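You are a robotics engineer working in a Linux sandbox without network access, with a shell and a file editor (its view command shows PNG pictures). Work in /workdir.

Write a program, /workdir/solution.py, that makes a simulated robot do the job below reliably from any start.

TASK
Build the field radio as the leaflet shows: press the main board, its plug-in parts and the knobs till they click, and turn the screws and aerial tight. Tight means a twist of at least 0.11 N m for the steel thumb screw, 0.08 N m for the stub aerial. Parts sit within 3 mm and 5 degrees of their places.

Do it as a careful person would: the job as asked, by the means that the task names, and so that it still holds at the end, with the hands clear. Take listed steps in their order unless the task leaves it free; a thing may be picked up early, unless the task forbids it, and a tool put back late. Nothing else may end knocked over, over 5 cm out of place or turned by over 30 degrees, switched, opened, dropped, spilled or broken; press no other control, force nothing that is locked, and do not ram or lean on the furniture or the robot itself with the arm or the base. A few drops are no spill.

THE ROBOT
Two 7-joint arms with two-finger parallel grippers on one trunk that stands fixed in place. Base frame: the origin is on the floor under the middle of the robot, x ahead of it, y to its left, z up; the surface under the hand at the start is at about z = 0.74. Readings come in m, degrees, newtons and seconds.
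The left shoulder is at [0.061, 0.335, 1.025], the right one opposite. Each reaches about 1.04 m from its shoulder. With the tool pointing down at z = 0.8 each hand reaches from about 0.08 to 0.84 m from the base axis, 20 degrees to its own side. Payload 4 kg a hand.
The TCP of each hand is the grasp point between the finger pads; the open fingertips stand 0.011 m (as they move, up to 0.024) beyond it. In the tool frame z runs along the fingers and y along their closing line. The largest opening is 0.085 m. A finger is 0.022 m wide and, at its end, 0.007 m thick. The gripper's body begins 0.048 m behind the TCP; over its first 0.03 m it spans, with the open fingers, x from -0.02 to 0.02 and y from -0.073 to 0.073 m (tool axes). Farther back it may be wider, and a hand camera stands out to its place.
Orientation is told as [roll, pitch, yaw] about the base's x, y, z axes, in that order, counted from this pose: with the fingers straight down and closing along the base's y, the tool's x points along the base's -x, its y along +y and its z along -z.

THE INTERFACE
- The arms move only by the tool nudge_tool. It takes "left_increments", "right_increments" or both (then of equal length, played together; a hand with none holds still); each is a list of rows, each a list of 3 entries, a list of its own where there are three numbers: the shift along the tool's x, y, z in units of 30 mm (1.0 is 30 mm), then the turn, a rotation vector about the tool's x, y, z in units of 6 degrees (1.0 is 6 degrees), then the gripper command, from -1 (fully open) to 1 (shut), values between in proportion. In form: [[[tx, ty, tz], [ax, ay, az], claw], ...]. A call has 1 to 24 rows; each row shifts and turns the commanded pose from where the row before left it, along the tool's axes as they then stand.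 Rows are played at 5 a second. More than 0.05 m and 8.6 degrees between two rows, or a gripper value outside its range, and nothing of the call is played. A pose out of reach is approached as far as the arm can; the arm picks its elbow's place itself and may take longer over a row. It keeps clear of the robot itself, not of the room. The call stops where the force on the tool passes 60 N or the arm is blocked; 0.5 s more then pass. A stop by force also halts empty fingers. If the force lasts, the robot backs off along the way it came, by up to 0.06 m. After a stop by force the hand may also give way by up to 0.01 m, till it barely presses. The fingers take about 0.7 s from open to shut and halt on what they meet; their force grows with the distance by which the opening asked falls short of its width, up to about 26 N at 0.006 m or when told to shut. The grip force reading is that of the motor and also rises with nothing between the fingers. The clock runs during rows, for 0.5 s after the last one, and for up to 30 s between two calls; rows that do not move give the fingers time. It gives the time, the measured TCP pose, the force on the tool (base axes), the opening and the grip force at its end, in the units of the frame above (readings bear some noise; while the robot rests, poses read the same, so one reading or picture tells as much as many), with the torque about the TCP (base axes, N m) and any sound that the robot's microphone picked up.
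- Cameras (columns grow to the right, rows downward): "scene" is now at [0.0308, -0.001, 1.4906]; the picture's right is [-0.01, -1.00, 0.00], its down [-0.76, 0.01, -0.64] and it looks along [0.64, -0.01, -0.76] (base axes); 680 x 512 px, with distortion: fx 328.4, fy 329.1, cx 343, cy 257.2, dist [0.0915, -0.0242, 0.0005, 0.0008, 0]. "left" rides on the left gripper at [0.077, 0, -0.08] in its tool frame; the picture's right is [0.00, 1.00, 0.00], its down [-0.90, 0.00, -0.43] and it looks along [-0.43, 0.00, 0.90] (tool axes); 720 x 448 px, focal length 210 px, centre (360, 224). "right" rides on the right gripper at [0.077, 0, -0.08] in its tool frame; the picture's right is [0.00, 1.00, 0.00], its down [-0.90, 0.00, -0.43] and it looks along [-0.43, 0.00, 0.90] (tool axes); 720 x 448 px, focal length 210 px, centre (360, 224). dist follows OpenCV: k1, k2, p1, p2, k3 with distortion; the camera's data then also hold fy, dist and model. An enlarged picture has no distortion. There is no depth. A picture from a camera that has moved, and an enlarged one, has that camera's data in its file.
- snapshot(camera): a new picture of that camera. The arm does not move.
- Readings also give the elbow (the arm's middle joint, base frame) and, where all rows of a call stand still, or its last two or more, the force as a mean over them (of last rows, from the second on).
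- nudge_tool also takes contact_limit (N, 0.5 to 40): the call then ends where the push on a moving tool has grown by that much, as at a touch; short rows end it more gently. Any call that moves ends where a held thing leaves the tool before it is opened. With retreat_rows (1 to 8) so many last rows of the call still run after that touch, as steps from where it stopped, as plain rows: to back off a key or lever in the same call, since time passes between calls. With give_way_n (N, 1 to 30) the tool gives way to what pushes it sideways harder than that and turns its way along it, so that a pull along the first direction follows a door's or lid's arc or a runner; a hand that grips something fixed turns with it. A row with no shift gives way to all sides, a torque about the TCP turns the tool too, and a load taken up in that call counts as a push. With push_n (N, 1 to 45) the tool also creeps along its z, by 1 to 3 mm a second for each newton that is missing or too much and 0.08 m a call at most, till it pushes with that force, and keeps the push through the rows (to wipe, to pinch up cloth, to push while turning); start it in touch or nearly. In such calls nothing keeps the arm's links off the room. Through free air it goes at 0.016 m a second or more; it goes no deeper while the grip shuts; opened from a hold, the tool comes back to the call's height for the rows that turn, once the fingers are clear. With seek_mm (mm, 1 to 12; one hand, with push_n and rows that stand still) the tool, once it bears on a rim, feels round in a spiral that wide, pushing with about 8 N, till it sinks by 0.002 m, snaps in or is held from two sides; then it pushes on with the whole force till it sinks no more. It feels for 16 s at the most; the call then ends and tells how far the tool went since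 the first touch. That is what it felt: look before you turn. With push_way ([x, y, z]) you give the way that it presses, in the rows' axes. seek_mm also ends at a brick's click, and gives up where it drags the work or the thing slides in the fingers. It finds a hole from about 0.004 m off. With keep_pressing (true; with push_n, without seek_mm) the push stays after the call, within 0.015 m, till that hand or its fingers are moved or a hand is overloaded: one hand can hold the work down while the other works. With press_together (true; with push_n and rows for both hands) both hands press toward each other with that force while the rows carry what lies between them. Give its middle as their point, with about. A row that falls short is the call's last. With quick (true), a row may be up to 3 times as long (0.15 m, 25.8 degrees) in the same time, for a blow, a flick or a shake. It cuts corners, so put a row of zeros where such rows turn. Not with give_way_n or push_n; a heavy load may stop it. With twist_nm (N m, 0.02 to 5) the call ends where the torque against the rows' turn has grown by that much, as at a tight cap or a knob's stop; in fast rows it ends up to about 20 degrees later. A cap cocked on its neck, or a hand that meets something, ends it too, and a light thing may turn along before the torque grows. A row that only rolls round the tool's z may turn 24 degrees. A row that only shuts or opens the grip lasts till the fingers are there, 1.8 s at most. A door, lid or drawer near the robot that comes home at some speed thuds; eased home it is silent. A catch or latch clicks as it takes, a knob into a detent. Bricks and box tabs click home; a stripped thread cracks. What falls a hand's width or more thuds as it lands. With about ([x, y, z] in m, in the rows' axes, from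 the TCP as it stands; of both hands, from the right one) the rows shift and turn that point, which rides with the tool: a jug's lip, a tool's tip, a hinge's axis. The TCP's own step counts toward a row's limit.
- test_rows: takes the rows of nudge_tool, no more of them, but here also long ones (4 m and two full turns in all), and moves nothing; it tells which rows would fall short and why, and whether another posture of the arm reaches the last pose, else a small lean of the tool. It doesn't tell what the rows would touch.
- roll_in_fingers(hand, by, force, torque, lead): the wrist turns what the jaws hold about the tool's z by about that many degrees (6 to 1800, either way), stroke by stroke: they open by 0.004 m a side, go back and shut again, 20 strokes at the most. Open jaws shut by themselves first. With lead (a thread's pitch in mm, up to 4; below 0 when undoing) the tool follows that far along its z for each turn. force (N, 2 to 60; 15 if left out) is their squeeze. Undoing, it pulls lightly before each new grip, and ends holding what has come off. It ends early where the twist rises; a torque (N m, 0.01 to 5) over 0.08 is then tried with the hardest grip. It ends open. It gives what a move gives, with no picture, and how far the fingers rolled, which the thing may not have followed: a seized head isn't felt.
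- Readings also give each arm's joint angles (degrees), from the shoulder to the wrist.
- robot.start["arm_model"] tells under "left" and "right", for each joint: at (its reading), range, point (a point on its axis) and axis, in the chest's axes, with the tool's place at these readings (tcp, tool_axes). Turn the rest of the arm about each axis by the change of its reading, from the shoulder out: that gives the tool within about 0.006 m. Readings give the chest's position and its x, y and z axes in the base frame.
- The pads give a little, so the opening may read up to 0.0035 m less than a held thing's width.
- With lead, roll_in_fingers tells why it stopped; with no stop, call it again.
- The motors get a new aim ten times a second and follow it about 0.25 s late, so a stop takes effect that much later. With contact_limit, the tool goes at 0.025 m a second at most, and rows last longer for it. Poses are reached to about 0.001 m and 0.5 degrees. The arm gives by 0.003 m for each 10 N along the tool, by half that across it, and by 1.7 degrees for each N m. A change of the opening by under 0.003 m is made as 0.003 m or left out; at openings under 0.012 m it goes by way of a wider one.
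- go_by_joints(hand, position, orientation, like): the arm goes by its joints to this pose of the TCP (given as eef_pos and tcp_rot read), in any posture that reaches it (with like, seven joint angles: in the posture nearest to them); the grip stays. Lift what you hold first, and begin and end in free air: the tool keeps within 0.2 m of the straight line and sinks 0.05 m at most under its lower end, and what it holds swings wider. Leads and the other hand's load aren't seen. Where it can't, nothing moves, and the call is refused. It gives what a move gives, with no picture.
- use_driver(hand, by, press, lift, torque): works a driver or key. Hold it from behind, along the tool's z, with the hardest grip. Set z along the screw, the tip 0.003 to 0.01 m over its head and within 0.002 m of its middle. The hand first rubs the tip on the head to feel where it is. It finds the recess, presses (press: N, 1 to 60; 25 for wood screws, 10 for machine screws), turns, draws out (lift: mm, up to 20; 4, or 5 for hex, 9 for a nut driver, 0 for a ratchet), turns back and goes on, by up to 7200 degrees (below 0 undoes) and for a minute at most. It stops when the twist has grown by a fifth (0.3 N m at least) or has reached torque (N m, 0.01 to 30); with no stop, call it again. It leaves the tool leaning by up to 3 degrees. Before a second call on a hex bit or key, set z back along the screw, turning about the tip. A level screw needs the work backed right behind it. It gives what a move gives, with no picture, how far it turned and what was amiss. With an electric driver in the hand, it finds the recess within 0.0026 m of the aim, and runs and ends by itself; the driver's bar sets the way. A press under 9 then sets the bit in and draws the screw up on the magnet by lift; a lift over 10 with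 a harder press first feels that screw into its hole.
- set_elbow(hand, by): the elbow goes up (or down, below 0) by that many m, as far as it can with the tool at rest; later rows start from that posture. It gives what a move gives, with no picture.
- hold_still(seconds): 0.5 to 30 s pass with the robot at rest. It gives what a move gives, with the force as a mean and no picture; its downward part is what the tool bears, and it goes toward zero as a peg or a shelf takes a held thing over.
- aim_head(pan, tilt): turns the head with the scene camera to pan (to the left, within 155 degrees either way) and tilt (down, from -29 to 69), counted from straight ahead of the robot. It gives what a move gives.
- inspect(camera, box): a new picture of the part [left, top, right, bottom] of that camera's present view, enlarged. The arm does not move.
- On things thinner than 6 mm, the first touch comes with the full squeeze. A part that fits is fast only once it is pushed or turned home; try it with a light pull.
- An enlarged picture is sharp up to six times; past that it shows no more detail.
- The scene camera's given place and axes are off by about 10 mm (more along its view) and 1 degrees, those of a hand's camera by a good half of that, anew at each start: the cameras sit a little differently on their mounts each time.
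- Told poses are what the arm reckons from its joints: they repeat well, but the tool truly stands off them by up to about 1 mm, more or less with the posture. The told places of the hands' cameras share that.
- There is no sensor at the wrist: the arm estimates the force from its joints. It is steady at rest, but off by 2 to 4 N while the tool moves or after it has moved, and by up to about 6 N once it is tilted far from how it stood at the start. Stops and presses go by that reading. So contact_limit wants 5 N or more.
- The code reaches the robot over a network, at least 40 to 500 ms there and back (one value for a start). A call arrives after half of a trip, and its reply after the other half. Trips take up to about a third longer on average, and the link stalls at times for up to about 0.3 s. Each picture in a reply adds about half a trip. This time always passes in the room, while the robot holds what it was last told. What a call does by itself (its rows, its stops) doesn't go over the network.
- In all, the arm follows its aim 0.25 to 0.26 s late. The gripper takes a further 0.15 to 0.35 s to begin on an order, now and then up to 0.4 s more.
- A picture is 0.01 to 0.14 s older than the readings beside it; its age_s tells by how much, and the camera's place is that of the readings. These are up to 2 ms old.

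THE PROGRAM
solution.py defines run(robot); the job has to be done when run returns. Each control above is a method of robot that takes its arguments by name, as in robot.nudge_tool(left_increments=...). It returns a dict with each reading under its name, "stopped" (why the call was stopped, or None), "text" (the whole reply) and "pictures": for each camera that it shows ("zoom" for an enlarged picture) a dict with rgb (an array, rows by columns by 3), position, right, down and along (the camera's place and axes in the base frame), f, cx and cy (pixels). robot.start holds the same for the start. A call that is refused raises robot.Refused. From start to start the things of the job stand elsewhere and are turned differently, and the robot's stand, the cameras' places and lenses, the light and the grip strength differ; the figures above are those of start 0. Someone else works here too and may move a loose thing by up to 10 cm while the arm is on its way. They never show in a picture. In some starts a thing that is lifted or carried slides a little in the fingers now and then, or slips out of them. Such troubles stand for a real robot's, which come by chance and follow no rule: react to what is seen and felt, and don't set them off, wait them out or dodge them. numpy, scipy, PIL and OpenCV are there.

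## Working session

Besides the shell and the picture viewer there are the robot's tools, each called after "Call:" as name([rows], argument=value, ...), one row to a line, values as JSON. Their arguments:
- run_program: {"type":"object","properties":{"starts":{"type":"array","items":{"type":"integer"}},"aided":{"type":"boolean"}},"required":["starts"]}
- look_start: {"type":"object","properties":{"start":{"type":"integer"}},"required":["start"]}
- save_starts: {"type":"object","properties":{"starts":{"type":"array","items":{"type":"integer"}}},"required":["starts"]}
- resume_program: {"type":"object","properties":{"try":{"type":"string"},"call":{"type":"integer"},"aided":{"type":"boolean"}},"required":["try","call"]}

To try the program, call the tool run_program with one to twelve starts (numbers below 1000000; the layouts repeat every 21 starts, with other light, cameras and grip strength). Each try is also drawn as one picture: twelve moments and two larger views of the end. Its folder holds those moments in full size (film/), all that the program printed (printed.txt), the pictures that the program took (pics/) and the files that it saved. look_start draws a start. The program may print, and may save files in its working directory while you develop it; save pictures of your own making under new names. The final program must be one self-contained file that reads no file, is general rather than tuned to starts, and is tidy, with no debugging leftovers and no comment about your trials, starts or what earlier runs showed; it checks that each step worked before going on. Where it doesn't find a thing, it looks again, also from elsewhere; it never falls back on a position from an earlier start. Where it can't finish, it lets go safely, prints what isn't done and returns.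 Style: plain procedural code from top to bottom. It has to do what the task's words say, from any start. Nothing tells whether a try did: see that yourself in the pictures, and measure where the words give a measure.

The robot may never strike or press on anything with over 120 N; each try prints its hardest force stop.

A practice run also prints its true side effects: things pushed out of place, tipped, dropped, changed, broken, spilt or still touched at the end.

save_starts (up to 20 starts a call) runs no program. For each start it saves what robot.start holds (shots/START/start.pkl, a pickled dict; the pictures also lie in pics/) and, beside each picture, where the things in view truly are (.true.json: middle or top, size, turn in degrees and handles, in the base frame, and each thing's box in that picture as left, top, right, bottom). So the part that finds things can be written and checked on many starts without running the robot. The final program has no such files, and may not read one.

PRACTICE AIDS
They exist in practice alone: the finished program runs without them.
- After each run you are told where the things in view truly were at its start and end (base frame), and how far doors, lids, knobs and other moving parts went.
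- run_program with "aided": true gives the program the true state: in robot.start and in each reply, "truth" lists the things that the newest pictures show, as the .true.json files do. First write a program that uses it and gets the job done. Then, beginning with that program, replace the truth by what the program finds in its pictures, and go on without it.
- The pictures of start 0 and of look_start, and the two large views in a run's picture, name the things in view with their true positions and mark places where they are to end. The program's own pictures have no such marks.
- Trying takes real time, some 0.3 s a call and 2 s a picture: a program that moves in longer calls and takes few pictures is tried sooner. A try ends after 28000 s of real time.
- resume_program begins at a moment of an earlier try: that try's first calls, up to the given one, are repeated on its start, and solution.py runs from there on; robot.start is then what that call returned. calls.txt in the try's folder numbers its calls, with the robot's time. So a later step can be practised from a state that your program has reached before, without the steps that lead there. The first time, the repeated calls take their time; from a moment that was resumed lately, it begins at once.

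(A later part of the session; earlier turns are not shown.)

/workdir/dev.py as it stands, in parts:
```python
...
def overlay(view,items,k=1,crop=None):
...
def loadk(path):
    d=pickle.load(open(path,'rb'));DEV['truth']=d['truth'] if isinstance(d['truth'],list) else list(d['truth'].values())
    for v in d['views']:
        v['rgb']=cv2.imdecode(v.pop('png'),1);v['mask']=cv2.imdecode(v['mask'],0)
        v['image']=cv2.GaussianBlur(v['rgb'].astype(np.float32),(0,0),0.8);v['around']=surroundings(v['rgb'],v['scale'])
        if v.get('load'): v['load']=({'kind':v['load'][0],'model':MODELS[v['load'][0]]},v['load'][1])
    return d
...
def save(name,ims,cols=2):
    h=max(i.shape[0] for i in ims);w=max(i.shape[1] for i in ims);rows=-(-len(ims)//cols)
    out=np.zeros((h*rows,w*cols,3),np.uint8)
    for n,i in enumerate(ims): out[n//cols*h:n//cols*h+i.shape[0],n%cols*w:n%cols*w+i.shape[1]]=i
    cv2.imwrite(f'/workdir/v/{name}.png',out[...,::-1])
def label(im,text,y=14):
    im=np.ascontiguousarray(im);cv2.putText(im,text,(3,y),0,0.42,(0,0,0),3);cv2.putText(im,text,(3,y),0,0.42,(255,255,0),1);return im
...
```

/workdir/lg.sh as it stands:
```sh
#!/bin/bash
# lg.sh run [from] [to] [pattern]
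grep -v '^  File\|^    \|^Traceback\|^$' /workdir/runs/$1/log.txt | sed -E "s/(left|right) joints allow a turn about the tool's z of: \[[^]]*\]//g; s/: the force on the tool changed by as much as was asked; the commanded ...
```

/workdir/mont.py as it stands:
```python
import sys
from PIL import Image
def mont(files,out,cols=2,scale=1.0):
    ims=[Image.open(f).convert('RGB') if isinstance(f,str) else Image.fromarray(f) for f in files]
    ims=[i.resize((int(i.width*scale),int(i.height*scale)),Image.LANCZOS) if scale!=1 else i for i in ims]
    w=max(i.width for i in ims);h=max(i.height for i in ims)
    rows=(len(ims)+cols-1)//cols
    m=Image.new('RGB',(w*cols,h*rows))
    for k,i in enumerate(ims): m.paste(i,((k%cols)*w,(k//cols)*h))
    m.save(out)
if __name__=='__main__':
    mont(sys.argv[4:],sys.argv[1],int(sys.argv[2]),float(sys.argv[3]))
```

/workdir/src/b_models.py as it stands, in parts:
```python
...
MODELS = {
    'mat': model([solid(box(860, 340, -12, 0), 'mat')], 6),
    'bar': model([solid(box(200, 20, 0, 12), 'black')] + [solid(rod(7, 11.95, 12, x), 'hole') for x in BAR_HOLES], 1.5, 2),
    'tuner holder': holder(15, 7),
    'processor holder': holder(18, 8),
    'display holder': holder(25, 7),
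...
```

```bash
cd /workdir && W=210 ./lg.sh 014_start9 | grep -v "== \|route" | head -150
```

```text
[24 42s w60] calibrated [np.float64(0.71), np.float64(0.83), np.float64(0.66)] [np.float64(0.69), np.float64(0.84), np.float64(0.84)]
[62 86s w133] calibrated [np.float64(0.67), np.float64(0.72), np.float64(0.82)] [np.float64(0.73), np.float64(0.79), np.float64(0.81)]
[83 104s w171] located lid 843 [770. 300. 783.] 0
[83 104s w173] located board 385 [645. 295. 772.] 0
[83 104s w177] located bar 471 [ 567. -254. 757.] 1
[83 104s w191] located display 217 [ 747. -208. 762.] 2
[83 104s w191] located processor 210 [ 848. -333. 760.] 1
[83 104s w191] located battery 218 [569. 337. 761.] 2
[83 104s w191] located tuner 133 [ 608. -315. 761.] 1
[83 104s w198] located display holder 192 [ 795. -319. 759.] 1
[83 104s w198] located processor holder 168 [ 795. -234. 758.] 1
[83 104s w198] located crystal holder 153 [ 720. -229. 758.] 1
[83 104s w198] located tuner holder 151 [ 795. -164. 758.] 0
[83 104s w198] located buzzer holder 121 [ 720. -289. 758.] 1
[83 104s w207] located knob 150 [ 659. -258. 761.] 1
[83 104s w207] located knob 138 [565. -47. 762.] 1
[83 104s w207] located buzzer 100 [ 678. -297. 761.] 0
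[83 104s w207] located knob 135 [ 526. -172. 760.] 2
[83 104s w207] located aerial 107 [ 681. -359. 801.] 0
[83 104s w212] located screw 142 [ 653. -187. 763.] 90
[83 104s w212] located screw 140 [ 711. -122. 761.] 90
[83 104s w212] located screw 125 [ 605. -180. 761.] 89
[83 104s w212] located screw 123 [ 739. -293. 764.] 101
[83 104s w212] located shield 167 [ 726. -356. 763.] 1
[83 104s w212] located crystal 43 [ 891. -405. 748.] 85
[83 104s w213] [(case, [705, 21, 778]), (lid, [770, 300, 783]), (board, [645, 295, 772]), (bar, [567, -254, 757]), (display, [747, -208, 762]), (processor, [848, -333, 760]), (battery, [569, 337, 761]), (tuner,
[91 151s w253] close lid 1194 0.91 moved [ 0.1 -0.1 -0.5] tilt 0.0 <err [0.2 0.1 0.6] yaw 0 tilt 0/0>
[94 157s w262] pick lid left short -0.6 width 12.2 12.8 lean 10.0 spare 14 off [-0.5 0.4 0.6 -0. 0.3 0. ]
[96 158s w268] held lid [0.9 0.18 0.62 0.79 0.78] [ 0.2 0.1 0.1 -0.3 0.1 0.1] <err [-0.2 -0.1 0.3] yaw 0 tilt 0/0>
[99 161s w274] held lid [0.91 0.54 0.69 0.12 0.79] [-0. 0.1 0.1 0.2 0.1 -0. ] <err [-0.1 0. -0. ] yaw -0 tilt 0/0>
[101 163s w280] held lid [0.89 0.77 0.78 0.77 0.63] [ 0.1 0. -0.1 -0.2 0. -0.1] <err [-0.8 -0.3 -0. ] yaw 0 tilt 0/0>
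[102 165s w283] FEED lid short 0.5 rim 4 lean 10.0 off [ 0.4 -0.2]
[103 168s w296] {push_n: 12} left [715.4 29. 829.5] F [-3.1 2.5 8.7] w 12.8 | 
[103 168s w296] PRESSED lid 12 False short -0.2
[106 171s w311] radio 0.91 [ 0. -0.3 -0.4 -0. -0.2 0.1] at [704.8 20.6 751.8]
[106 171s w311] sits lid [0.94 0.86 0.73 0.33] [ 0.1 0. 0.1 -0. 0.1 -0. ] <err [-1.4 0.6 0.3] yaw 0 tilt 0/0>
[111 181s w327] close screw 113 0.68 moved [-0.3 0.4 -0.5] tilt 90.0 <err [0.4 0.7 0. ] tilt 90/90>
[114 188s w343] pick screw left short -0.0 width 20 19.6 lean 40.0 spare 14 off [-0.5 -1.1 -0.8 0.1 -0.4 0.2]
[116 190s w350] held screw [0.97 0.76 0.8 0.8 0.73] [ 0. 0. 0.1 -0.1 1. -0.1] <err [ 1. 0.8 -0.1] tilt 89/90>
[119 195s w361] held screw [0.97 0.43 0.85 0.72 0.52] [ 0. 0. 0.1 -0.1 0.3 -0.1] <err [-0.3 -0.3 -0.7] tilt 0/1>
[120 195s w363] bar 0.88 [-0.2 -1. 0.2 -0. -0. 0.4] at [ 566.9 -255. 752.3]
[122 197s w367] held screw [0.91 0.68 0.52 0.53 0.65] [ 0. 0. -0. -0.1 0.1 -0. ] <err [-0.2 0.3 -1.2] tilt 0/1>
[123 197s w369] bar 0.9 [ 0.1 -0.5 -0.8 -0.1 -0.4 -0.3] at [ 567. -255.5 751.3]
[124 199s w374] FEED screw short 1.2 rim 9 lean 48.0 off [0.5 0.4]
[133 216s w406] close screw 86 0.73 moved [2.7 1. 1. ] tilt 9.0 <err [2. 0.8 2.1] tilt 9/0>
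[136 222s w412] pick screw right short -0.5 width 20 19.6 lean 9.0 spare 14 off [ 0.7 -0.2 0.6 0.4 -0. -0.2]
[138 224s w417] held screw [0.57 0.42 0.22 0.69 0.47] [-2.4 0. 1.7 0.1 -4.3 -0. ] <err [ 0.7 0.5 -0.9] tilt 5/0>
[141 226s w422] held screw [0.83 0.56 0.54 0.58 0.54] [-0.1 0. -0.1 0.1 -0.8 0. ] <err [ 0.1 1. -0.7] tilt 1/5>
[142 226s w424] radio 0.74 [-0.2 1. -0.4 0.1 0. 0.1] at [704.7 21.6 751.8]
[144 229s w428] held screw [0.88 0.36 0.78 0.79 0.83] [-0.1 -0. -0.1 0.1 -0.4 0. ] <err [-0.1 0.6 -0.6] tilt 0/4>
[145 229s w430] radio 0.75 [ 0.1 -0.1 -0.2 0.3 -0. -0.2] at [704.8 21.4 751.9]
[146 232s w438] FEED screw short 6.0 rim 8.7 lean 6.0 off [ 0.1 -0.1]
[147 235s w447] {push_n: 5} right [655.6 -78.7 827.6] F [-2.9 2.3 4.5] w 19.6 | 
[147 235s w447] PRESSED screw short 5.9
[148 271s w566] roll_in_fingers {hand: right, by: 540, torque: 0.16, lead: 1.0} right [653. -78.7 824.6] F [-1.3 2.1 -0.9] w 29.5 | fingers rolled: 540.0 strokes: 4
[148 271s w566] ROLLED screw axis off [-0.4 0.9 4.1] lean 5.5
[150 317s w707] roll_in_fingers {hand: right, by: 540, torque: 0.16, lead: 1.0} right [653.4 -78.9 819.5] F [-1.1 2.7 1.1] w 29.2 | fingers rolled: 540.0 strokes: 4
[150 317s w707] ROLLED screw axis off [ 0.1 0.5 -1. ] lean 5.5
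[152 364s w862] roll_in_fingers {hand: right, by: 540, torque: 0.16, lead: 1.0} right [654.1 -78.5 818.9] F [-2.4 -0.5 0. ] w 29.2 | fingers rolled: 540.0 strokes: 4
[152 364s w862] ROLLED screw axis off [ 0.8 0.8 -1.6] lean 5.5
[154 416s w1017] roll_in_fingers {hand: right, by: 540, torque: 0.16, lead: 1.0} right [653.3 -79.8 818.1] F [-0.9 1.4 1. ] w 30.4 | fingers rolled: 454.0 strokes: 5 stopped: the twist at the wrist rose to the 
[154 416s w1017] ROLLED screw axis off [ 0.1 -0.8 -2.4] lean 5.8
[157 419s w1024] radio 0.66 [-0.7 -0.4 -0.1 0. 0. 0.2] at [704.2 21.1 752.1]
[157 419s w1024] sits screw [0.61 0.5 0.23 0.15] [-0.1 0.1 0.1 -0.5 -0.5 -0. ] <err [-0.2 1.7 0.5] tilt 0/0>
[162 426s w1034] close screw 129 0.53 moved [ 1.3 -1.2 0.7] tilt 87.0 <err [ 0.3 0.8 -0.2] tilt 87/90>
[165 434s w1044] pick screw right short -0.4 width 20 19.6 lean 3.0 spare 14 off [-0.3 0. 0.1 0.1 0. -0.1]
[167 435s w1049] held screw [ 0.09 -0.03 0.02 -0.01 -0.04] [ 0.1 -0. 0.2 -0. 0. 0. ] <err [ 1.6 -2.7 37.3] tilt 86/64>
[169 437s w1052] {} right [ 715.3 -118. 816.4] F [-1.1 2.8 -1.3] w 0.0 | stopped in row 1 (right hand): the held thing left the tool; the commanded pose is now the measured one
[169 437s w1052] TROUBLE the screw slipped out of the fingers
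[174 446s w1065] set_elbow {hand: right, by: 0.03} right [ 586.9 -248.5 819.8] F [-2.7 -0.1 -1.3] w 85.1 | 
[175 446s w1067] close screw 132 0.66 moved [ 0.6 -0.4 1.1] tilt 89.0 <err [-0.4 1.2 0.4] tilt 89/90>
[178 453s w1076] pick screw right short -0.1 width 20 20.0 lean 39.0 spare 14 off [-0.1 0.2 -0.4 -0.1 0. 0.1]
[180 454s w1081] held screw [0.72 0.35 0.38 0.28 0.47] [-0.2 -0.1 -0.4 0.2 1. -0.2] <err [0.2 0.6 0.9] tilt 90/90>
[183 459s w1091] held screw [ 0.02 0.04 -0.07 -0. -0.04] [ 3.3 -0. 5.5 0.1 10.1 -0.1] <err [-45.2 12.3 43.3] tilt 10/172>
[184 459s w1093] bar 0.95 [ 0.7 -1.7 -1.5 -0.2 -0.1 -0.3] at [ 567.8 -257.2 750.6]
[185 461s w1094] {} right [ 562.1 -149.1 833.5] F [ 0.8 -0.3 1.8] w 0.0 | stopped in row 1 (right hand): the held thing left the tool; the commanded pose is now the measured one
[185 461s w1094] TROUBLE the screw slipped out of the fingers
[191 468s w1107] close screw 140 0.74 moved [ 0.1 -1.7 -0.1] tilt 104.0 <err [-0.1 1.2 -0.2] tilt 104/103>
[194 475s w1117] pick screw right short -0.2 width 20 19.6 lean 4.0 spare 14 off [-0.2 0.1 -0.1 0.1 0. -0.2]
[196 477s w1121] held screw [0.64 0.55 0.42 0.34 0.38] [-0.1 -0. -0.2 -0.1 0.7 0.3] <err [-0.1 0.5 -0.5] tilt 103/104>
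[199 482s w1131] held screw [0.86 0.37 0.36 0.75 0.52] [-0.3 0. -0.4 -0. -2. 0.1] <err [0.1 1.2 0.4] tilt 92/90>
[200 484s w1133] set down, short 20.6
[209 499s w1154] close screw 61 0.21 moved [ 0.4 11. -24.6] tilt 99.0 <err [ -0.5 -11.5 -5.8] tilt 99/180>
[209 499s w1154] TROUBLE the screw is not where it was
[216 510s w1168] close knob 147 0.87 moved [-0.4 -0.4 0.4] tilt 1.0 <err [-0.2 0.9 0.3] tilt 1/0>
[219 516s w1176] pick knob right short -0.6 width 22.3 21.6 lean 1.0 spare 14 off [-0.9 0.4 0.6 -0.1 -0. 0.2]
[221 517s w1181] held knob [0.85 0.43 0.56 0.56 0.74] [-0.1 -0. -0.4 0. -0.2 0. ] <err [-0.4 1.3 0.4] tilt 1/0>
[224 520s w1188] held knob [0.83 0.48 0.71 0.71 0.49] [ 0. -0. -0. -0. -0. 0.] <err [-0.7 0.7 0.6] tilt 0/1>
[225 520s w1190] radio 0.78 [ 0.6 -0. 0.1 0.3 -0.3 -0.4] at [704.8 21.1 752.2]
[227 524s w1197] held knob [0.79 0.54 0.55 0.67 0.67] [ 0. -0. -0. -0. -0. 0.] <err [-0.6 0.5 0.4] tilt 0/1>
[228 524s w1200] radio 0.75 [-0.1 -0.1 -0.1 0.2 -0.3 0. ] at [704.7 20.9 752.1]
[229 527s w1205] FEED knob short 8.5 rim 9.5 lean 1.0 off [ 0.2 -0.1]
[230 530s w1214] {push_n: 10, seek_mm: 3} right [665.6 27.6 821.4] F [-0.5 1.3 1.7] w 21.6 | the right tool went since the first touch: [-0.00, -0.00, -0.00] stopped in row 8 (right hand): it sank and bears aga
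[230 530s w1214] SOUGHT short 1.9 off [ 0.1 -0.5]
[231 533s w1223] {push_n: 20} right [665.4 27.6 819.9] F [-5.2 -1. 20.3] w 21.6 | heard: snap
[231 533s w1223] PRESSED knob 20 True short 0.4
[234 537s w1231] radio 0.74 [-0.1 0. 0.1 0.3 -0.3 -0. ] at [704.6 20.9 752.2]
[234 537s w1231] sits knob [0.88 0.25 0.16 0.06] [ 0.2 -0.3 0.3 -0.3 0.8 0. ] <err [-0.7 1.7 0.1] tilt 0/0>
[239 543s w1238] close knob 125 0.79 moved [-0.6 0.7 -0.3] tilt 0.0 <err [-0.3 0.8 0.4] tilt 0/0>
[242 549s w1245] pick knob right short 0.6 width 22.3 22.0 lean 0.0 spare 14 off [ 0.6 -0.3 -0.5 -0.5 0.2 0.2]
[244 550s w1249] held knob [0.82 0.56 0.72 0.48 0.51] [-0.2 -0. -0.3 0.2 -0.2 0. ] <err [-0.3 0.7 0.3] tilt 1/0>
[246 552s w1252] held knob [0.82 0.54 0.7 0.54 0.48] [-0. -0. -0. 0.1 -0. 0. ] <err [-0.6 0.9 0.1] tilt 1/1>
[247 552s w1255] radio 0.74 [-0.4 -0.1 -0.3 0.3 -0.1 -0. ] at [704.2 20.8 751.8]
[249 556s w1259] held knob [0.8 0.57 0.58 0.36 0.42] [-0. 0. 0. 0. 0. 0.] <err [-0.8 1. 0.7] tilt 0/1>
[250 556s w1262] radio 0.71 [-0. -0.1 -0.4 0.3 -0.1 -0. ] at [704.1 20.7 751.8]
[251 560s w1267] FEED knob short 9.3 rim 9.5 lean 1.0 off [0.1 0.2]
[252 563s w1274] {push_n: 10, seek_mm: 3} right [666.8 -21.2 822.4] F [-0.8 1.3 1.3] w 22.0 | the right tool went since the first touch: [-0.00, -0.00, -0.00] stopped in row 8 (right hand): it sank and bears ag
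[252 563s w1274] SOUGHT short 2.1 off [0.2 0.1]
[253 565s w1280] {push_n: 20} right [666.6 -21.5 820.8] F [-4.6 -2. 20.9] w 22.0 | heard: snap
[253 565s w1280] PRESSED knob 20 True short 0.5
[256 570s w1289] radio 0.74 [-0.1 0. -0.1 0.4 -0.1 -0.1] at [704.1 20.7 752.1]
[256 570s w1289] sits knob [0.82 0.3 0.19 0.08] [ 0.2 -0.1 0.3 -0.3 1. 0.1] <err [-1.1 1.5 -0.3] tilt 0/0>
[263 584s w1306] close knob 144 0.86 moved [ 0. -1.2 1.1] tilt 0.0 <err [-0.2 -0. 0.6] tilt 0/0>
[266 591s w1313] pick knob left short -0.1 width 22.3 21.6 lean 0.0 spare 14 off [ 0.1 -0. -0.2 0. -0.3 0.2]
[268 592s w1316] held knob [0.75 0.56 0.63 0.54 0.61] [ 0.1 0. 0. -0.1 0.4 0. ] <err [-0.9 0.3 -0. ] tilt 0/0>
[271 595s w1322] held knob [0.75 0.44 0.75 0.6 0.68] [ 0. 0. -0. -0. 0. 0.] <err [-0.7 0. -0.5] tilt 0/0>
[272 595s w1325] radio 0.81 [ 1.1 -1.1 0.3 0.3 -0.5 -0.1] at [705.2 19.6 752.4]
[274 598s w1330] held knob [0.75 0.52 0.6 0.57 0.55] [ 0. 0. -0. -0. -0. 0.] <err [-0.8 -0.3 -0.7] tilt 0/0>
[275 598s w1332] radio 0.8 [ 0.1 -0.2 0.5 0. -0.5 0.1] at [705.3 19.4 752.7]
[276 603s w1339] FEED knob short 7.3 rim 9.5 lean 0.0 off [-0.3 0.2]
[277 605s w1345] {push_n: 20} left [666. 77.4 815.6] F [-2.3 0.8 17.5] w 21.6 | heard: snap
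[277 605s w1345] PRESSED knob 20 True short -2.6
[280 608s w1354] radio 0.81 [-0.1 -0.3 0.7 0.2 -0.5 -0.2] at [705.2 19.1 752.8]
[280 608s w1354] sits knob [0.89 0.28 0.23 0.14] [ 0. -0. 0.2 -0. 0.7 -0. ] <err [0. 0.2 0.7] tilt 1/0>
[287 620s w1366] close aerial 147 0.7 moved [-0.3 0.3 0.2] tilt 1.0 <err [0.3 1. 2.3] tilt 1/0>
[290 627s w1375] pick aerial right short 0.0 width 14 14.8 lean 1.0 spare 14 off [ 0.1 -0.4 -0.1 -0.5 0.1 0.1]
[292 628s w1378] held aerial [0.47 0.28 0.23 0.25 0.16] [ 0.1 -0.1 0.2 -0.7 1.1 0. ] <err [0.2 1.4 1.3] tilt 1/1>
[295 631s w1383] held aerial [0.58 0.45 0.42 0.67 0.63] [ 3.7 -0.1 -2.3 -0.4 -3.5 0. ] <err [ 2. -1.7 3.4] tilt 4/1>
[296 631s w1386] radio 0.74 [-0.5 2. -0.2 0.2 -0.2 0.2] at [704.6 21.1 751.9]
[298 635s w1392] held aerial [0.65 0.63 0.38 0.63 0.43] [ 0.1 -0.2 0.2 0. -1.3 0. ] <err [ 1.2 -1.6 2.9] tilt 1/0>
[299 635s w1396] radio 0.76 [-0.3 0.3 -0.4 0.2 0. -0. ] at [704.4 21.5 751.8]
[300 638s w1402] FEED aerial short 7.9 rim 7 lean 4.0 off [-0.1 -1.3]
[301 656s w1448] {push_n: 10, seek_mm: 3} right [710.2 -60.7 854.9] F [-3.2 1. 7.4] w 14.8 | the right tool went since the first touch: [-0.00, -0.00, -0.00]
[301 656s w1448] SOUGHT short 7.1 off [-0.8 -1.4]
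[305 660s w1457] held aerial [0.74 0.46 0.36 0.47 0.44] [-0.1 0.1 -0.5 0.2 -0.6 0. ] <err [2.3 1.8 3.1] tilt 0/2>
[306 660s w1460] radio 0.84 [-0.1 -0.7 -0. 0.3 -0.1 0.2] at [704.3 20.8 752.1]
[308 663s w1466] held aerial [0.59 0.6 0.21 0.55 0.56] [ 2.8 0. -2.2 -0.1 -3.1 0. ] <err [4.7 2.6 4.9] tilt 3/0>
[309 663s w1469] radio 0.83 [-0.3 -0. -0.3 0.1 -0. 0.1] at [703.9 20.7 751.8]
[310 667s w1476] FEED aerial short 9.9 rim 7 lean 8.0 off [1.6 1.6]
[311 682s w1515] {push_n: 10, seek_mm: 3} right [709.4 -61.2 854.2] F [ 0.8 0.2 -0.8] w 14.8 | the right tool went since the first touch: [0.00, 0.00, -0.00] stopped in row 8 (right hand): it sank and bears aga
[311 682s w1515] SOUGHT short 9.5 off [2. 3.3]
[312 683s w1518] TROUBLE the aerial did not go in
[321 694s w1536] close aerial 40 0.43 moved [-36.4 4.9 -48.4] tilt 89.0 <err [23.5 -1.3 6.9] tilt 89/93>
[321 694s w1536] TROUBLE the aerial is not where it was
[337 706s w1558] located aerial 169 [ 627. -351. 760.] 92
[337 706s w1559] located screw 96 [ 621. -197. 764.] 179
[337 706s w1559] located screw 95 [ 612. -177. 764.] 179
[344 723s w1577] close aerial 188 0.66 moved [-0.4 -0.3 -0. ] tilt 93.0 <err [-0.4 1.3 0.6] tilt 93/93>
[348 730s w1587] pick aerial left short 0.6 width 14 14.8 lean 53.0 spare 7 off [ 0.9 0.7 0.3 -0.1 -0.3 0. ]
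[350 732s w1592] held aerial [0.62 0.43 0.58 0.36 0.45] [-0.1 0.2 -0.4 0.2 0.2 -0.2] <err [-0.6 0.4 1. ] tilt 93/93>
```

```bash
cd /workdir && W=200 ./lg.sh 014_start9 350 | grep -v "== \|route" | head -60; echo; sed -n '/^167 /,/^170 /p' runs/014_start9/texts.txt | grep -v "joint\|elbow\|chest\|left_" | cut -c1-200 | head -40; ls runs/014_start9/k | head -100 | tr '\n' ' '
```

```text
[350 732s w1592] held aerial [0.62 0.43 0.58 0.36 0.45] [-0.1 0.2 -0.4 0.2 0.2 -0.2] <err [-0.6 0.4 1. ] tilt 93/93>
[353 737s w1602] held aerial [0.54 0.41 0.35 0.36 0.41] [ 0. 0.1 0. -0.1 -0.1 0.1] <err [ 0.5 -0.1 0.2] tilt 0/1>
[354 740s w1606] set down, short 0.4
[363 755s w1626] close aerial 152 0.86 moved [-1. -0.1 -0.3] tilt 0.0 <err [0.2 1.1 0.9] tilt 0/0>
[366 761s w1634] pick aerial right short 0.3 width 14 14.8 lean 0.0 spare 14 off [ 0.2 0. -0.2 0. -0.2 0.2]
[368 763s w1637] held aerial [0.64 0.42 0.4 0.42 0.6 ] [ 0. 0. -0. -0.4 0. 0. ] <err [-0.2 0.6 0.7] tilt 0/0>
[371 766s w1643] held aerial [0.61 0.44 0.49 0.63 0.37] [ 1. 0. -1. -0.2 -0.9 -0. ] <err [1.2 1.1 1. ] tilt 1/0>
[372 766s w1645] radio 0.85 [-0.5 0. -0.2 0.1 0. -0.1] at [703.4 20.7 751.9]
[374 768s w1650] held aerial [0.64 0.52 0.44 0.46 0.48] [-0. -0. -0.1 -0. -0.6 -0. ] <err [0.5 1.4 0.6] tilt 1/0>
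[375 768s w1654] radio 0.84 [-0.1 -0.2 -0.3 0.2 0.1 0. ] at [703.3 20.5 751.8]
[376 772s w1660] FEED aerial short 5.4 rim 7 lean 1.0 off [-1.2 1.3]
[377 774s w1665] {push_n: 5} right [711.6 -62.1 854.4] F [-5.5 1.7 3.9] w 14.8 | 
[377 774s w1665] PRESSED aerial short 5.4
[378 820s w1750] roll_in_fingers {hand: right, by: 540, torque: 0.12, lead: 1.0} right [711.4 -62.2 852.4] F [-2.8 0.6 -0.2] w 22.3 | fingers rolled: 540.0 strokes: 5
[378 820s w1750] ROLLED aerial axis off [-2.1 1. 2.5] lean 1.4
[380 867s w1848] roll_in_fingers {hand: right, by: 540, torque: 0.12, lead: 1.0} right [712. -61.9 848.5] F [-0.9 1.9 -0.4] w 22.9 | fingers rolled: 540.0 strokes: 5
[380 867s w1848] ROLLED aerial axis off [-1.5 1.3 -1.4] lean 1.4
[382 899s w1917] roll_in_fingers {hand: right, by: 540, torque: 0.12, lead: 1.0} right [711.6 -62.4 848.6] F [-1.5 2.4 -0.1] w 22.3 | fingers rolled: 312.0 strokes: 4 stopped: the twist at the wrist r
[382 899s w1917] ROLLED aerial axis off [-1.7 0.8 -1.3] lean 1.6
[385 903s w1922] radio 0.64 [ 1. 0.4 -0.1 0.2 -0.2 -0.1] at [704.3 20.9 752. ]
[385 903s w1923] sits aerial [0.2 0.2 0.15 0.08] [ 0. 0. 0. -0.2 0.2 0. ] <err [ 2.1 0.6 -0.8] tilt 0/0>
[388 908s w1930] radio 0.61 [-0.8 -0.5 -0.9 0.1 0. -0.3] at [703.5 20.4 751.3]
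[390 926s w1952] roll_in_fingers {hand: right, by: 540, torque: 0.12, lead: 1.0} right [712. -61.3 849. ] F [-1.6 2.8 0.1] w 22.3 | fingers rolled: 2.0 strokes: 2 stopped: the twist at the wrist rose 
[390 926s w1952] ROLLED aerial axis off [-1.1 1.5 -0.5] lean 0.0
[400 943s w1974] radio 0.81 [ 1.1 -0.8 -0.2 0.3 0. 0.1] at [704.6 19.6 751.9]
[400 943s w1974] sits lid [0.92 0.47 0.5 0.43] [-0. 0.1 -0. -0.1 -0.1 -0.1] <err [-0.4 0.4 0.4] yaw -0 tilt 0/0>
[400 943s w1975] sits knob [0.92 0.63 0.27 0.09] [ 0. -0.2 0.2 0.1 -0. 0. ] <err [-0.3 0.5 -0. ] tilt 0/0>
[400 943s w1975] sits knob [0.9 0.67 0.24 0.13] [ 0.1 -0.2 0.2 0.1 -0.3 -0.1] <err [-0.5 0.5 -0.3] tilt 0/0>
[400 943s w1975] sits knob [0.92 0.65 0.3 0.23] [-0. -0.3 0.1 -0.1 -0.3 0. ] <err [-0.2 0.5 0.2] tilt 0/0>
[400 943s w1975] sits aerial [0.33 0.14 0.13 0.05] [-0.3 -0.2 -0. 0.4 1.2 -0. ] <err [ 2.4 -0.8 -1. ] tilt 0/0>
[400 943s w1975] sits screw [0.66 0.52 0.23 0.24] [ 0.2 -0. -0.2 -1. -0.1 0. ] <err [-0.6 0.5 -0.1] tilt 0/0>

167 inspect {'camera': 'right', 'box': [304, 239, 424, 314]} 5.97 times; it has an f, cx and cy of its own
168 test_rows {} every row is in reach
169 nudge_tool {} time: 437.4
right_eef_pos: [0.7153, -0.118, 0.8164]
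right_tcp_rot: [-0.1, 3.5, -122.5]
right_contact_force: [-1.1, 2.8, -1.3]
right_wrist_torque: [-0.48, -0.05, -0.06]
right_gripper_width: 0.0
right_grasp_force: 24.5
head pan, tilt: [-5.4, 37.9]
stopped in row 1 (right hand): the held thing left the tool; the commanded pose is now the measured one
170 test_rows {} every row is in reach
0011_find_case_.pkl 0024_calibrate_.pkl 0062_calibrate_.pkl 0083_survey_.pkl 0091_close_lid.pkl 0096_held_lid.pkl 0099_held_lid.pkl 0101_held_lid.pkl 0106_followed_radio.pkl 0111_close_screw.pkl 0116_held_screw.pkl 0119_held_screw.pkl 0120_followed_bar.pkl 0122_held_screw.pkl 0123_followed_bar.pkl 0133_close_screw.pkl 0138_held_screw.pkl 0141_held_screw.pkl 0142_followed_radio.pkl 0144_held_screw.pkl 0145_followed_radio.pkl 0157_followed_radio.pkl 0162_close_screw.pkl 0167_held_screw.pkl 0175_close_screw.pkl 0180_held_screw.pkl 0183_held_screw.pkl 0184_followed_bar.pkl 0191_close_screw.pkl 0196_held_screw.pkl 0199_held_screw.pkl 0209_close_screw.pkl 0216_close_knob.pkl 0221_held_knob.pkl 0224_held_knob.pkl 0225_followed_radio.pkl 0227_held_knob.pkl 0228_followed_radio.pkl 0234_followed_radio.pkl 0239_close_knob.pkl 0244_held_knob.pkl 0246_held_knob.pkl 0247_followed_radio.pkl 0249_held_knob.pkl 0250_followed_radio.pkl 0256_followed_radio.pkl 0263_close_knob.pkl 0268_held_knob.pkl 0271_held_knob.pkl 0272_followed_radio.pkl 0274_held_knob.pkl 0275_followed_radio.pkl 0280_followed_radio.pkl 0287_close_aerial.pkl 0292_held_aerial.pkl 0295_held_aerial.pkl 0296_followed_radio.pkl 0298_held_aerial.pkl 0299_followed_radio.pkl 0305_held_aerial.pkl 0306_followed_radio.pkl 0308_held_aerial.pkl 0309_followed_radio.pkl 0321_close_aerial.pkl 0337_search_aerial.pkl 0344_close_aerial.pkl 0350_held_aerial.pkl 0353_held_aerial.pkl 0363_close_aerial.pkl 0368_held_aerial.pkl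 0371_held_aerial.pkl 0372_followed_radio.pkl 0374_held_aerial.pkl 0375_followed_radio.pkl 0385_followed_radio.pkl 0388_followed_radio.pkl 0400_followed_radio.pkl 
```

```bash
cd /workdir && cat dev.py && cat src/b_models.py
```

```text
import glob,pickle,numpy as np,cv2
np.set_printoptions(precision=2,suppress=True,linewidth=170)
def keep(*a,**k): pass
def log(*a): print(*a)
for _f in sorted(glob.glob('/workdir/src/[a-h]_*.py')): exec(compile(open(_f).read(),_f,'exec'))
from mont import mont
def mkview(p,D=np.eye(4)):
    A=np.stack([p['right'],p['down'],p['along']],1);u,_,vt=np.linalg.svd(A)
    told=pose(np.array(p['position'])*1000,u@vt)
    return dict(told=told,pose=told@D,f=p['f'],centre=np.array([p['cx'],p['cy']])+OFF,rgb=p['rgb'],image=cv2.GaussianBlur(p['rgb'].astype(np.float32),(0,0),0.8),hand=p.get('hand'))
OFF=-0.5
def overlay(view,items,k=1,crop=None):
    im=cv2.resize(view['rgb'],None,fx=k,fy=k,interpolation=cv2.INTER_CUBIC)
    allp=[]
    for n,(m,T) in enumerate(items):
        i=visible_edges(m,apply(inverse(T),view['pose'][:3,3]))
        uv=(project(view,apply(T,m['edges'][i,0]))+0.5)*k-0.5; allp.append(uv)
        for u,v in uv:
            if abs(u)<1e4 and abs(v)<1e4: cv2.circle(im,(int(round(u*4)),int(round(v*4))),3,[(255,0,255),(0,255,0),(255,255,0),(0,255,255)][n%4],-1,cv2.LINE_AA,2)
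    if crop:
        c=(allp[0].min(0)+allp[0].max(0))/2
        im=cv2.getRectSubPix(im,(crop,crop),(float(np.clip(round(c[0]),0,im.shape[1]-1))+0.5*(crop%2==0),float(np.clip(round(c[1]),0,im.shape[0]-1))+0.5*(crop%2==0)))
    return im
def dims(obs,m,reaches=(0.8,0.5),label=None):
    """obs: list of (view,T,others). prints per-solid corrections"""
    for k,s in enumerate(m['solids']):
        for part in ('hull','hollow'):
            if s[part] is None: continue
            pts=s[part].points;lo,hi=pts.min(0),pts.max(0);c=(lo+hi)/2;sz=np.maximum(hi-lo,1e-3)
            own=(m['edge_owner']==k)
            n_out=len(edge_samples(s['hull'],m['spacing']));idx=np.flatnonzero(own)
            idx=idx[:n_out] if part=='hull' else idx[n_out:]
            x=np.zeros(7)
            def deform(x):
                mm=dict(m);e=m['edges'].copy();q=(e[idx,0]-c)/sz
                e[idx,0]+=np.c_[x[0]+q[:,0]*(x[2]+x[6]*q[:,1]),x[1]+q[:,1]*x[3],x[4]*(0.5-q[:,2])+x[5]*(0.5+q[:,2])]
                mm['edges']=e;return mm
            ms=[match_edges(v,m,T,reaches[0],o) for v,T,o in obs]
            def err(x):
                mm=deform(x);return np.concatenate([edge_errors(v,mm,T,a)[np.isin(a['index'],idx)] for (v,T,o),a in zip(obs,ms) if a])
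            w0=np.concatenate([a['weight'][np.isin(a['index'],idx)] for a in ms if a])
            if len(w0)<5: continue
            e=err(x);J=np.stack([(err(d*0.01)-e)/0.01 for d in np.eye(7)],1)
            for wd in (0.8,0.5,0.3,0.2,0.15,0.15):
                w=w0/(1+((e+J@x)/wd)**2)**2
                H=J.T@(J*w[:,None])+np.eye(7)*0.05
                x=-np.linalg.solve(H,J.T@(w*e))
            sd=0.15*np.sqrt(np.diag(np.linalg.inv(H)))
            val=[c[0]+x[0],c[1]+x[1],sz[0]+x[2],sz[1]+x[3],lo[2]+x[4],hi[2]+x[5],x[6]]
            print(f"{k:2d} {s['material']:7s}{part:7s} n={w.sum():5.0f} "+' '.join(f"{n}={v:7.2f}{'?' if d>0.15 else ' '}({dv:+.2f})" for n,v,dv,d in zip(('x','y','w','d','z0','z1','tap'),val,x,sd)))
def calib(views,objs,reaches=(6,4,3,2,1.4,1,0.7,0.5),D0=None,spreadobj=(10,10,10,3,3,3)):
    """views: list of (view,objindex); objs: list of [m,T]; one camera"""
    D0=np.eye(4) if D0 is None else D0
    def scene(x):
        D=D0@step_of(x[:6]);Ts=[T@step_of(x[6+6*i:12+6*i]) for i,(m,T) in enumerate(objs)]
        return [(dict(v,pose=v['told']@D),objs[i][0],Ts[i],()) for v,i in views]
    x=adjust(scene,np.array([5,5,5,1,1,1]+list(spreadobj)*len(objs),float),reaches)
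    return D0@step_of(x[:6]),[T@step_of(x[6+6*i:12+6*i]) for i,(m,T) in enumerate(objs)]
def six(T): return np.r_[T[:3,3],rotvec_of(T)]
def tri(obs,T=np.eye(4)):
    A=np.zeros((3,3));b=np.zeros(3)
    for v,uv in obs:
        d=unit(v['pose'][:3,:3]@np.r_[(np.array(uv)-v['centre'])/v['f'],1]);P=np.eye(3)-np.outer(d,d);A+=P;b+=P@v['pose'][:3,3]
    p=np.linalg.solve(A,b);return apply(inverse(T),p),np.array([np.linalg.norm(project(v,p)-uv) for v,uv in obs]).max()
def onplane(v,uv,z,T=np.eye(4)):
    C=inverse(T)@v['pose'];d=C[:3,:3]@np.r_[(np.array(uv)-v['centre'])/v['f'],1];return C[:3,3]+d*(z-C[2,3])/d[2]
def load(run):
    d=pickle.load(open(f'/workdir/runs/{run}/survey.pkl','rb'))
    for v in d['views']:
        v['rgb']=cv2.imdecode(v.pop('png'),1);v['image']=cv2.GaussianBlur(v['rgb'].astype(np.float32),(0,0),0.8)
    return d
def prep(d):
    cast={h:mat_tint(np.vstack([v['rgb'] for v in d['views'] if v['hand']==h and v['tag']=='start'])) for h in('left','right')}
    for v in d['views']:
        ray=v['pose'][:3,:3]@np.r_[(np.array(v['rgb'].shape[1::-1])/2-v['centre'])/v['f'],1]
        v['scale']=v['f']/((760-v['pose'][2,3])/ray[2]) if v['tag']!='pads' else v['f']/110
        v['cast']=cast[v['hand']];v['around']=surroundings(v['rgb'],v['scale']);remask(v)
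    return d
def remask(v):
    v['mask']=np.zeros(v['rgb'].shape[:2],np.uint8);blank(v,pad_solids(v['opening'])+finger_solids(v['opening']),v['tool'],v['f']/50)
import os
RUNS=['010_start0']+sorted([os.path.basename(os.path.dirname(f)) for f in glob.glob('/workdir/runs/011_*/survey.pkl')],key=lambda r:int(r[9:]))+['010_start2','010_start11']
NAMES={'battery':'battery','lid':'lid','board':'main board','tuner':'tuner','processor':'processor','display':'display','crystal':'crystal','buzzer':'buzzer','shield':'shield','screw':'screw','knob':'knob','aerial':'aerial'}
def loadcal(r):
    d=load(r);cal=pickle.load(open('/workdir/cal.pkl','rb'))[r]
    for v in d['views']: v['pose']=v['told']@cal[v['hand']][0]
    prep(d)
    d['case']={h:cal[h][1] for h in cal}
    d['things']=[(k,np.array(t['centre'])*1000,t) for t in d['truth'] for k,n in NAMES.items() if n in t['name']]
    return d
def crop(v,m,T,size=60,px=200,draw=True):
    c=project(v,apply(T,m['middle']));k=px/(size*v['f']/np.linalg.norm(apply(T,m['middle'])-v['pose'][:3,3]))
    M=np.array([[k,0,px/2-k*c[0]],[0,k,px/2-k*c[1]]]);im=cv2.warpAffine(v['rgb'],M,(px,px),flags=cv2.INTER_CUBIC)
    if draw:
        i=visible_edges(m,apply(inverse(T),v['pose'][:3,3]))
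        for u in (project(v,apply(T,m['edges'][i,0]))-c)*k+px/2: cv2.circle(im,(int(round(u[0]*4)),int(round(u[1]*4))),2,(255,0,255),-1,cv2.LINE_AA,2)
    return im
def loadk(path):
    d=pickle.load(open(path,'rb'));DEV['truth']=d['truth'] if isinstance(d['truth'],list) else list(d['truth'].values())
    for v in d['views']:
        v['rgb']=cv2.imdecode(v.pop('png'),1);v['mask']=cv2.imdecode(v['mask'],0)
        v['image']=cv2.GaussianBlur(v['rgb'].astype(np.float32),(0,0),0.8);v['around']=surroundings(v['rgb'],v['scale'])
        if v.get('load'): v['load']=({'kind':v['load'][0],'model':MODELS[v['load'][0]]},v['load'][1])
    return d
def six_of(D, at):
    return np.r_[apply(D, at) - at, rotvec_of(D)].round(1)
def save(name,ims,cols=2):
    h=max(i.shape[0] for i in ims);w=max(i.shape[1] for i in ims);rows=-(-len(ims)//cols)
    out=np.zeros((h*rows,w*cols,3),np.uint8)
    for n,i in enumerate(ims): out[n//cols*h:n//cols*h+i.shape[0],n%cols*w:n%cols*w+i.shape[1]]=i
    cv2.imwrite(f'/workdir/v/{name}.png',out[...,::-1])
def label(im,text,y=14):
    im=np.ascontiguousarray(im);cv2.putText(im,text,(3,y),0,0.42,(0,0,0),3);cv2.putText(im,text,(3,y),0,0.42,(255,255,0),1);return im
def shade(v,im):
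    im=im.copy();im[v['mask']>0]=im[v['mask']>0]*0.6+np.array([60,0,0]);return im
DEV={'truth':[]}
_h=open('/workdir/devhooks.py').read()
import zlib
for _n in ('versus','state_of','revive'): exec(re.search(r'^def '+_n+r'\(.*?(?=^def )',_h,re.S|re.M).group(0))
def checkpoint(*a): pass
def restore(path): return revive(pickle.load(open(path,'rb')))
def relief_image(job):
    r=relief_of(job);im=cv2.applyColorMap(np.uint8((r-735).clip(0,63)*4),cv2.COLORMAP_TURBO)[...,::-1]
    return im[100:800,100:1650][::-1,::-1]
def reframe(views):
    """old saved views -> new convention; needs all views of a run"""
    for h in HANDS:
        vs=[v for v in views if v['hand']==h and 'told' in v]
        if not vs: continue
        off=np.median([(v['told']@inverse(MOUNT))[:3,3]-v['tool'][:3,3] for v in vs],0)
        for v in vs:
            v['tool']=pose(-off)@v.pop('told')@inverse(MOUNT);v['pose']=v['tool']@MOUNT
    return views


# ---------------------------------------------------------------- the radio's parts (mm; x to the right, y to the back)

CORNERS = [(-100, 50), (100, 50), (-100, -50), (100, -50)]
SHAFTS = [(-58, -38), (-8, -38), (42, -38)]
BOARD_HOLES = [(-74, -23), (-74, 23), (74, -23), (74, 23)]
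BOARD_AT = (-12, 10)
BAY_AT = (87, 0)
STUD_AT = (83, 10)
BAR_HOLES = (-90, -30, 30, 90)


def case_solids():
    solids = [solid(box(220, 120, 0, 36), 'olive', box(214, 114, 3, 36)),
              solid(box(31.4, 53.4, 3, 11, *BAY_AT), 'black', box(27.4, 49.4, 3, 11, *BAY_AT))]
    solids += [solid(rod(14, 3, 36, x, y), 'olive', rod(6.4, 20, 36, x, y)) for x, y in CORNERS]
    for x, y in np.sign(CORNERS):
        solids += [solid(box(8, 30, 0, 13, 114.3 * x, 53.3 * y), 'wood'), solid(box(22, 8, 0, 13, 99 * x, 64.3 * y), 'wood')]
    for x, y in SHAFTS:
        solids += [solid(rod(15.2, 3, 21, x, y), 'metal'), solid(lathe([(6, 21), (6, 50), (4.4, 51)], x, y), 'metal')]
    for x, y in BOARD_HOLES:
        x, y = x + BOARD_AT[0], y + BOARD_AT[1]
        solids += [solid(rod(7.2, 3, 9, x, y), 'metal'), solid(lathe([(3.7, 9), (3.7, 14), (1.7, 15)], x, y), 'metal')]
    return solids


def board_solids():
    top = 1.6
    solids = [solid(box(160, 56, 0, top), 'green'),
              solid(box(34.4, 44.4, top, 5.5, -52, 0), 'metal', box(30.6, 40.6, top, 5.5, -52, 0)),
              solid(wedge(21, 13, 11.7, top, 9.6, -52), 'red', wedge(15.5, 10.5, 7.5, top, 9.6, -52)),
              solid(wedge(23.5, 16.5, 12.7, top, 9.6, -18), 'blue', wedge(18.3, 13.7, 8.5, top, 9.6, -18)),
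              solid(box(11.7, 17.7, top, 9.6, 5), 'grey', box(7.5, 13.5, top, 9.6, 5)),
              solid(box(11.7, 11.7, top, 9.6, 25), 'black', box(7.5, 7.5, top, 9.6, 25)),
              solid(wedge(31, 22, 11.7, top, 9.6, 56), 'purple', wedge(25.5, 19.5, 7.5, top, 9.6, 56))]
    return solids + [solid(rod(4.5, top - 0.05, top, x, y), 'hole') for x, y in BOARD_HOLES]


def lid_solids():
    top = 7
    solids = [solid(box(220, 120, 4, top), 'olive', box(34, 22, 4, top, 44, 10)),
              solid(rounded(85, 12.2, 25.5, 37, 2.5, -21, 10), 'black'),
              solid(rod(13, top, 10, *STUD_AT), 'brass'), solid(rod(6, 10, 17, *STUD_AT), 'metal')]
    solids += [solid(rod(9, top, 25, x, 10), 'olive') for x in (-56, 14)]
    solids += [solid(rod(7, top - 0.05, top, x, y), 'hole') for x, y in CORNERS]
    return solids + [solid(rod(9, top - 0.05, top, x, y), 'hole') for x, y in SHAFTS]


def holder(w, d):
    return model([solid(box(w + 10, d + 10, 0, 12), 'black', box(w + 2, d + 2, 0, 12))], fold=2)


MODELS = {
    'mat': model([solid(box(860, 340, -12, 0), 'mat')], 6),
    'bar': model([solid(box(200, 20, 0, 12), 'black')] + [solid(rod(7, 11.95, 12, x), 'hole') for x in BAR_HOLES], 1.5, 2),
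    'tuner holder': holder(15, 7),
    'processor holder': holder(18, 8),
    'display holder': holder(25, 7),
    'crystal holder': holder(7, 13),
    'buzzer holder': holder(7, 7),
    'case': model(case_solids(), 2.5),
    'board': model(board_solids(), 1.5),
    'lid': model(lid_solids(), 2.5),
    'tuner': model([solid(wedge(15, 10, 7, 0, 7), 'black'), solid(box(21, 30, 7, 8.6), 'red'),
                    solid(box(14.7, 18, 8.6, 15.6), 'metal')],
                   dots=[(1.2, 12.7, 8.6), (6.3, 12.7, 8.6), (-8.1, 12.6, 8.6), (8.1, 10.8, 8.6), (-8.1, 10.6, 8.6)]),
    'processor': model([solid(wedge(18, 13, 8, 0, 7), 'black'), solid(box(24, 40, 7, 8.6), 'blue'),
                        solid(box(16, 16, 8.6, 11, 0, 8), 'black'), solid(box(18, 9, 8.6, 16.6, 0, -12), 'black')]),
    'display': model([solid(wedge(25, 19, 7, 0, 7), 'black'), solid(box(38, 28, 7, 8.6), 'purple'),
                      solid(box(34, 22, 8.6, 17.6), 'black'), solid(box(29, 15, 17.6, 17.8), 'screen')],
                     dots=[(2, 11.8, 8.6), (16.4, -11.9, 8.6)]),
    'crystal': model([solid(box(7, 13, 0, 7), 'black'), solid(rounded(13, 21, 7, 16, 2), 'metal')], fold=2, usual=(70, 90)),
    'buzzer': model([solid(box(7, 7, 0, 7), 'black'), solid(lathe([(15, 7), (15, 17.4), (14, 18)]), 'black'),
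                     solid(rod(2.8, 18, 18.1), 'brass')], fold=4, usual=(0, 90, 180), dots=[(0, 0, 18.1)]),
    'battery': model([solid(rounded(26, 48, 0, 18, 2.5), 'orange'), solid(rounded(26.1, 16.3 + 5, -0.05, 18.05, 2.5).clip((-99, -8.15, -99), (99, 8.15, 99)), 'black')], fold=2, usual=(0, 90)),
    'shield': model([solid(box(30, 40, 0, 21), 'metal', box(28, 38, 0, 20))], fold=2,
                    dots=[(x, y, 21) for x in (-8, 0, 8) for y in (-12, -4, 4, 12)]),
    'screw': model([solid(lathe([(4, 0), (6, 1), (6, 9)]), 'steel'), solid(rod(11.6, 9, 15), 'steel'),
                    solid(rod(20, 15, 25), 'steel', ribbed=True)], fold=ROUND, usual=(0, 65, 90)),
    'knob': model([solid(lathe([(22.3, 0), (22.3, 15), (19, 17)]), 'black', rod(8, 0, 12), True), solid(rod(15.2, 17, 17.1), 'metal')], fold=ROUND, usual=(0, 90, 180)),
    'aerial': model([solid(rod(15, 0, 11.5), 'brass'), solid(lathe([(14, 11.5), (14, 45), (9, 92), (7, 95)]), 'black')], 1.5, ROUND),
}


# ---------------------------------------------------------------- the gripper (tool frame)

def fingertip(opening):
    """How far the fingertips stand beyond the TCP."""
    return np.sqrt(57.5 ** 2 - (opening / 2 - 5.5) ** 2) - 33.1


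def slab(half_width, outline, side=1):
    """A plate of the finger linkage, from its (y, z) outline."""
    return np.array([(x, side * y, z) for x in (-half_width, half_width) for y, z in outline])


def pad_solids(opening):
    tip = fingertip(opening)
    outline = [(side * x, tip - z) for side in (-1, 1) for x, z in ((11, 37.5), (11, 5), (10.3, 2.5), (8.5, 0.7), (6, 0))]
    return [solid(np.array([(x, side * (opening / 2 + y), z) for x, z in outline for y in layer]), material)
            for side in (-1, 1) for layer, material in (((0, 1.5), 'black'), ((1.5, 7), 'grey'))]


def finger_solids(opening):
    y, z = opening / 2, fingertip(opening)
    crank = np.radians(45.6 * (1 - opening / 85) - 7)
    cy, cz = 30.6 + 31.7 * np.cos(crank), -83.5 + 31.7 * np.sin(crank)
    back = [(y + 7, z - 5), (y + 11, z - 5), (y + 13.5, z - 10), (y + 14, z - 38), (y + 7, z - 38)]
    knuckle = [(y + 1, z - 46), (y + 3, z - 39), (y + 13, z - 38), (y + 15, z - 45), (20, -82), (6, -78)]
    link = [(y + 12, z - 34), (y + 28, z - 44), (y + 33, z - 51), (cy + 7, cz), (cy, cz - 7), (25, -90)]
    return [solid(slab(half, outline, side), 'black') for side in (-1, 1)
            for half, outline in ((7.5, back), (19.5, knuckle), (16, link))]


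def body_solids():
    return [solid(box(60, 50, -80, -62), 'black'), solid(rod(78, -150, -72, sides=16), 'black'),
            solid(rod(94, -355, -145, sides=16), 'white'), solid(box(34, 30, -114, -78, 84), 'black'),
            solid(box(50, 14, -125, -95, 55), 'black'), solid(box(30, 36, -132, -90, -47), 'black'),
            solid(box(50, 94, -205, -140, 62), 'white')]


@functools.cache
def gripper_points(opening):
    """Points on the fingers' ends (closely set) and on the rest of the hand, for collision checks."""
    def skin(solids, spacing):
        return np.vstack([s['hull'].points for s in solids] + [edge_samples(s['hull'], spacing)[:, 0] for s in solids]
                         + [face_samples(s['hull'], 1.5 * spacing)[:, 0] for s in solids])

    def thinned(points, cell):
        return points[np.unique(np.round(points / cell), axis=0, return_index=True)[1]]

    fingers = finger_solids(opening)
    near = thinned(skin(pad_solids(opening) + fingers[::3], 2.5), 1.5)
    far = thinned(skin(fingers[1::3] + fingers[2::3], 7), 6)
    return near[near[:, 2] > fingertip(opening) - 30], np.vstack([far, thinned(skin(body_solids(), 14), 10)])
```

```bash
cd /workdir && export OMP_NUM_THREADS=1 OPENBLAS_NUM_THREADS=1 && cat > t50.py <<'E'
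from dev import *
import sys
run=sys.argv[1]; ims=[]
for n in sys.argv[2:]:
    f=glob.glob(f'runs/{run}/k/{int(n):04d}_*')[0]; d=loadk(f)
    for v in d['views']:
        m=MODELS.get(d['kind'])
        im=overlay(v,[(m,d['T'])]) if m else v['rgb']
        ims.append(label(cv2.resize(im,(540,336),interpolation=cv2.INTER_AREA),os.path.basename(f)))
save('a',ims,3)
E
python t50.py 014_start9 162 167 175 180 183 191 196 199 209; sed -n '/^163 /,/^167 /p' runs/014_start9/texts.txt | grep -v "joint\|elbow\|chest\|left_\|head" | cut -c1-200 | head -50; sed -n '/^178 /,/^185 /p' runs/014_start9/texts.txt | grep -v "joint\|elbow\|chest\|left_\|head" | cut -c1-200 | head -50
```

```text
163 nudge_tool {} time: 429.9
right_eef_pos: [0.7159, -0.1178, 0.8132]
right_tcp_rot: [-0.1, 3.5, -122.6]
right_contact_force: [-1.7, 0.6, 0.2]
right_wrist_torque: [-0.19, -0.17, -0.06]
right_gripper_width: 0.0344
right_grasp_force: 0.1
164 nudge_tool {'contact_limit': 10} time: 432.4
right_eef_pos: [0.7155, -0.118, 0.781]
right_tcp_rot: [-0.1, 3.5, -122.6]
right_contact_force: [-2.3, 2.8, 0.5]
right_wrist_torque: [-0.41, -0.24, 0.06]
right_gripper_width: 0.034
right_grasp_force: 0.0
165 nudge_tool {} time: 433.8
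right_eef_pos: [0.7156, -0.1181, 0.7813]
right_tcp_rot: [-0.1, 3.5, -122.6]
right_contact_force: [-2.5, 2.1, 1.0]
right_mean force: [-2.34, 2.48, 0.77]
right_wrist_torque: [-0.33, -0.28, 0.07]
right_gripper_width: 0.0196
right_grasp_force: 33.1
166 nudge_tool {} time: 435.2
right_eef_pos: [0.715, -0.1173, 0.817]
right_tcp_rot: [-0.1, 3.5, -122.6]
right_contact_force: [0.4, 1.7, 0.0]
right_wrist_torque: [-0.32, 0.19, -0.04]
right_gripper_width: 0.0173
right_grasp_force: 2.0
167 inspect {'camera': 'right', 'box': [304, 239, 424, 314]} 5.97 times; it has an f, cx and cy of its own
178 nudge_tool {} time: 452.8
right_eef_pos: [0.6113, -0.1999, 0.7777]
right_tcp_rot: [0.0, 39.0, -74.2]
right_contact_force: [-2.3, 0.0, -1.8]
right_mean force: [-2.96, 0.46, -1.97]
right_wrist_torque: [0.05, -0.21, -0.35]
right_gripper_width: 0.02
right_grasp_force: 32.4
179 nudge_tool {} time: 454.2
right_eef_pos: [0.6113, -0.2, 0.8129]
right_tcp_rot: [0.0, 38.9, -74.2]
right_contact_force: [-2.8, -0.2, -3.7]
right_wrist_torque: [0.11, -0.26, -0.53]
right_gripper_width: 0.02
right_grasp_force: 32.9
180 inspect {'camera': 'right', 'box': [304, 218, 424, 293]} 5.97 times; it has an f, cx and cy of its own
181 test_rows {} every row is in reach
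182 nudge_tool {} time: 459.0
right_eef_pos: [0.5629, -0.15, 0.8352]
right_tcp_rot: [0.7, -51.6, -75.3]
right_contact_force: [1.5, 1.1, 3.0]
right_wrist_torque: [0.19, 0.08, -0.46]
right_gripper_width: 0.0176
right_grasp_force: 1.9
183 inspect {'camera': 'right', 'box': [307, 217, 427, 292]} 5.97 times; it has an f, cx and cy of its own
184 inspect {'camera': 'right', 'box': [246, 58, 510, 223]} 2.72 times; it has an f, cx and cy of its own
185 nudge_tool {} time: 460.6
```

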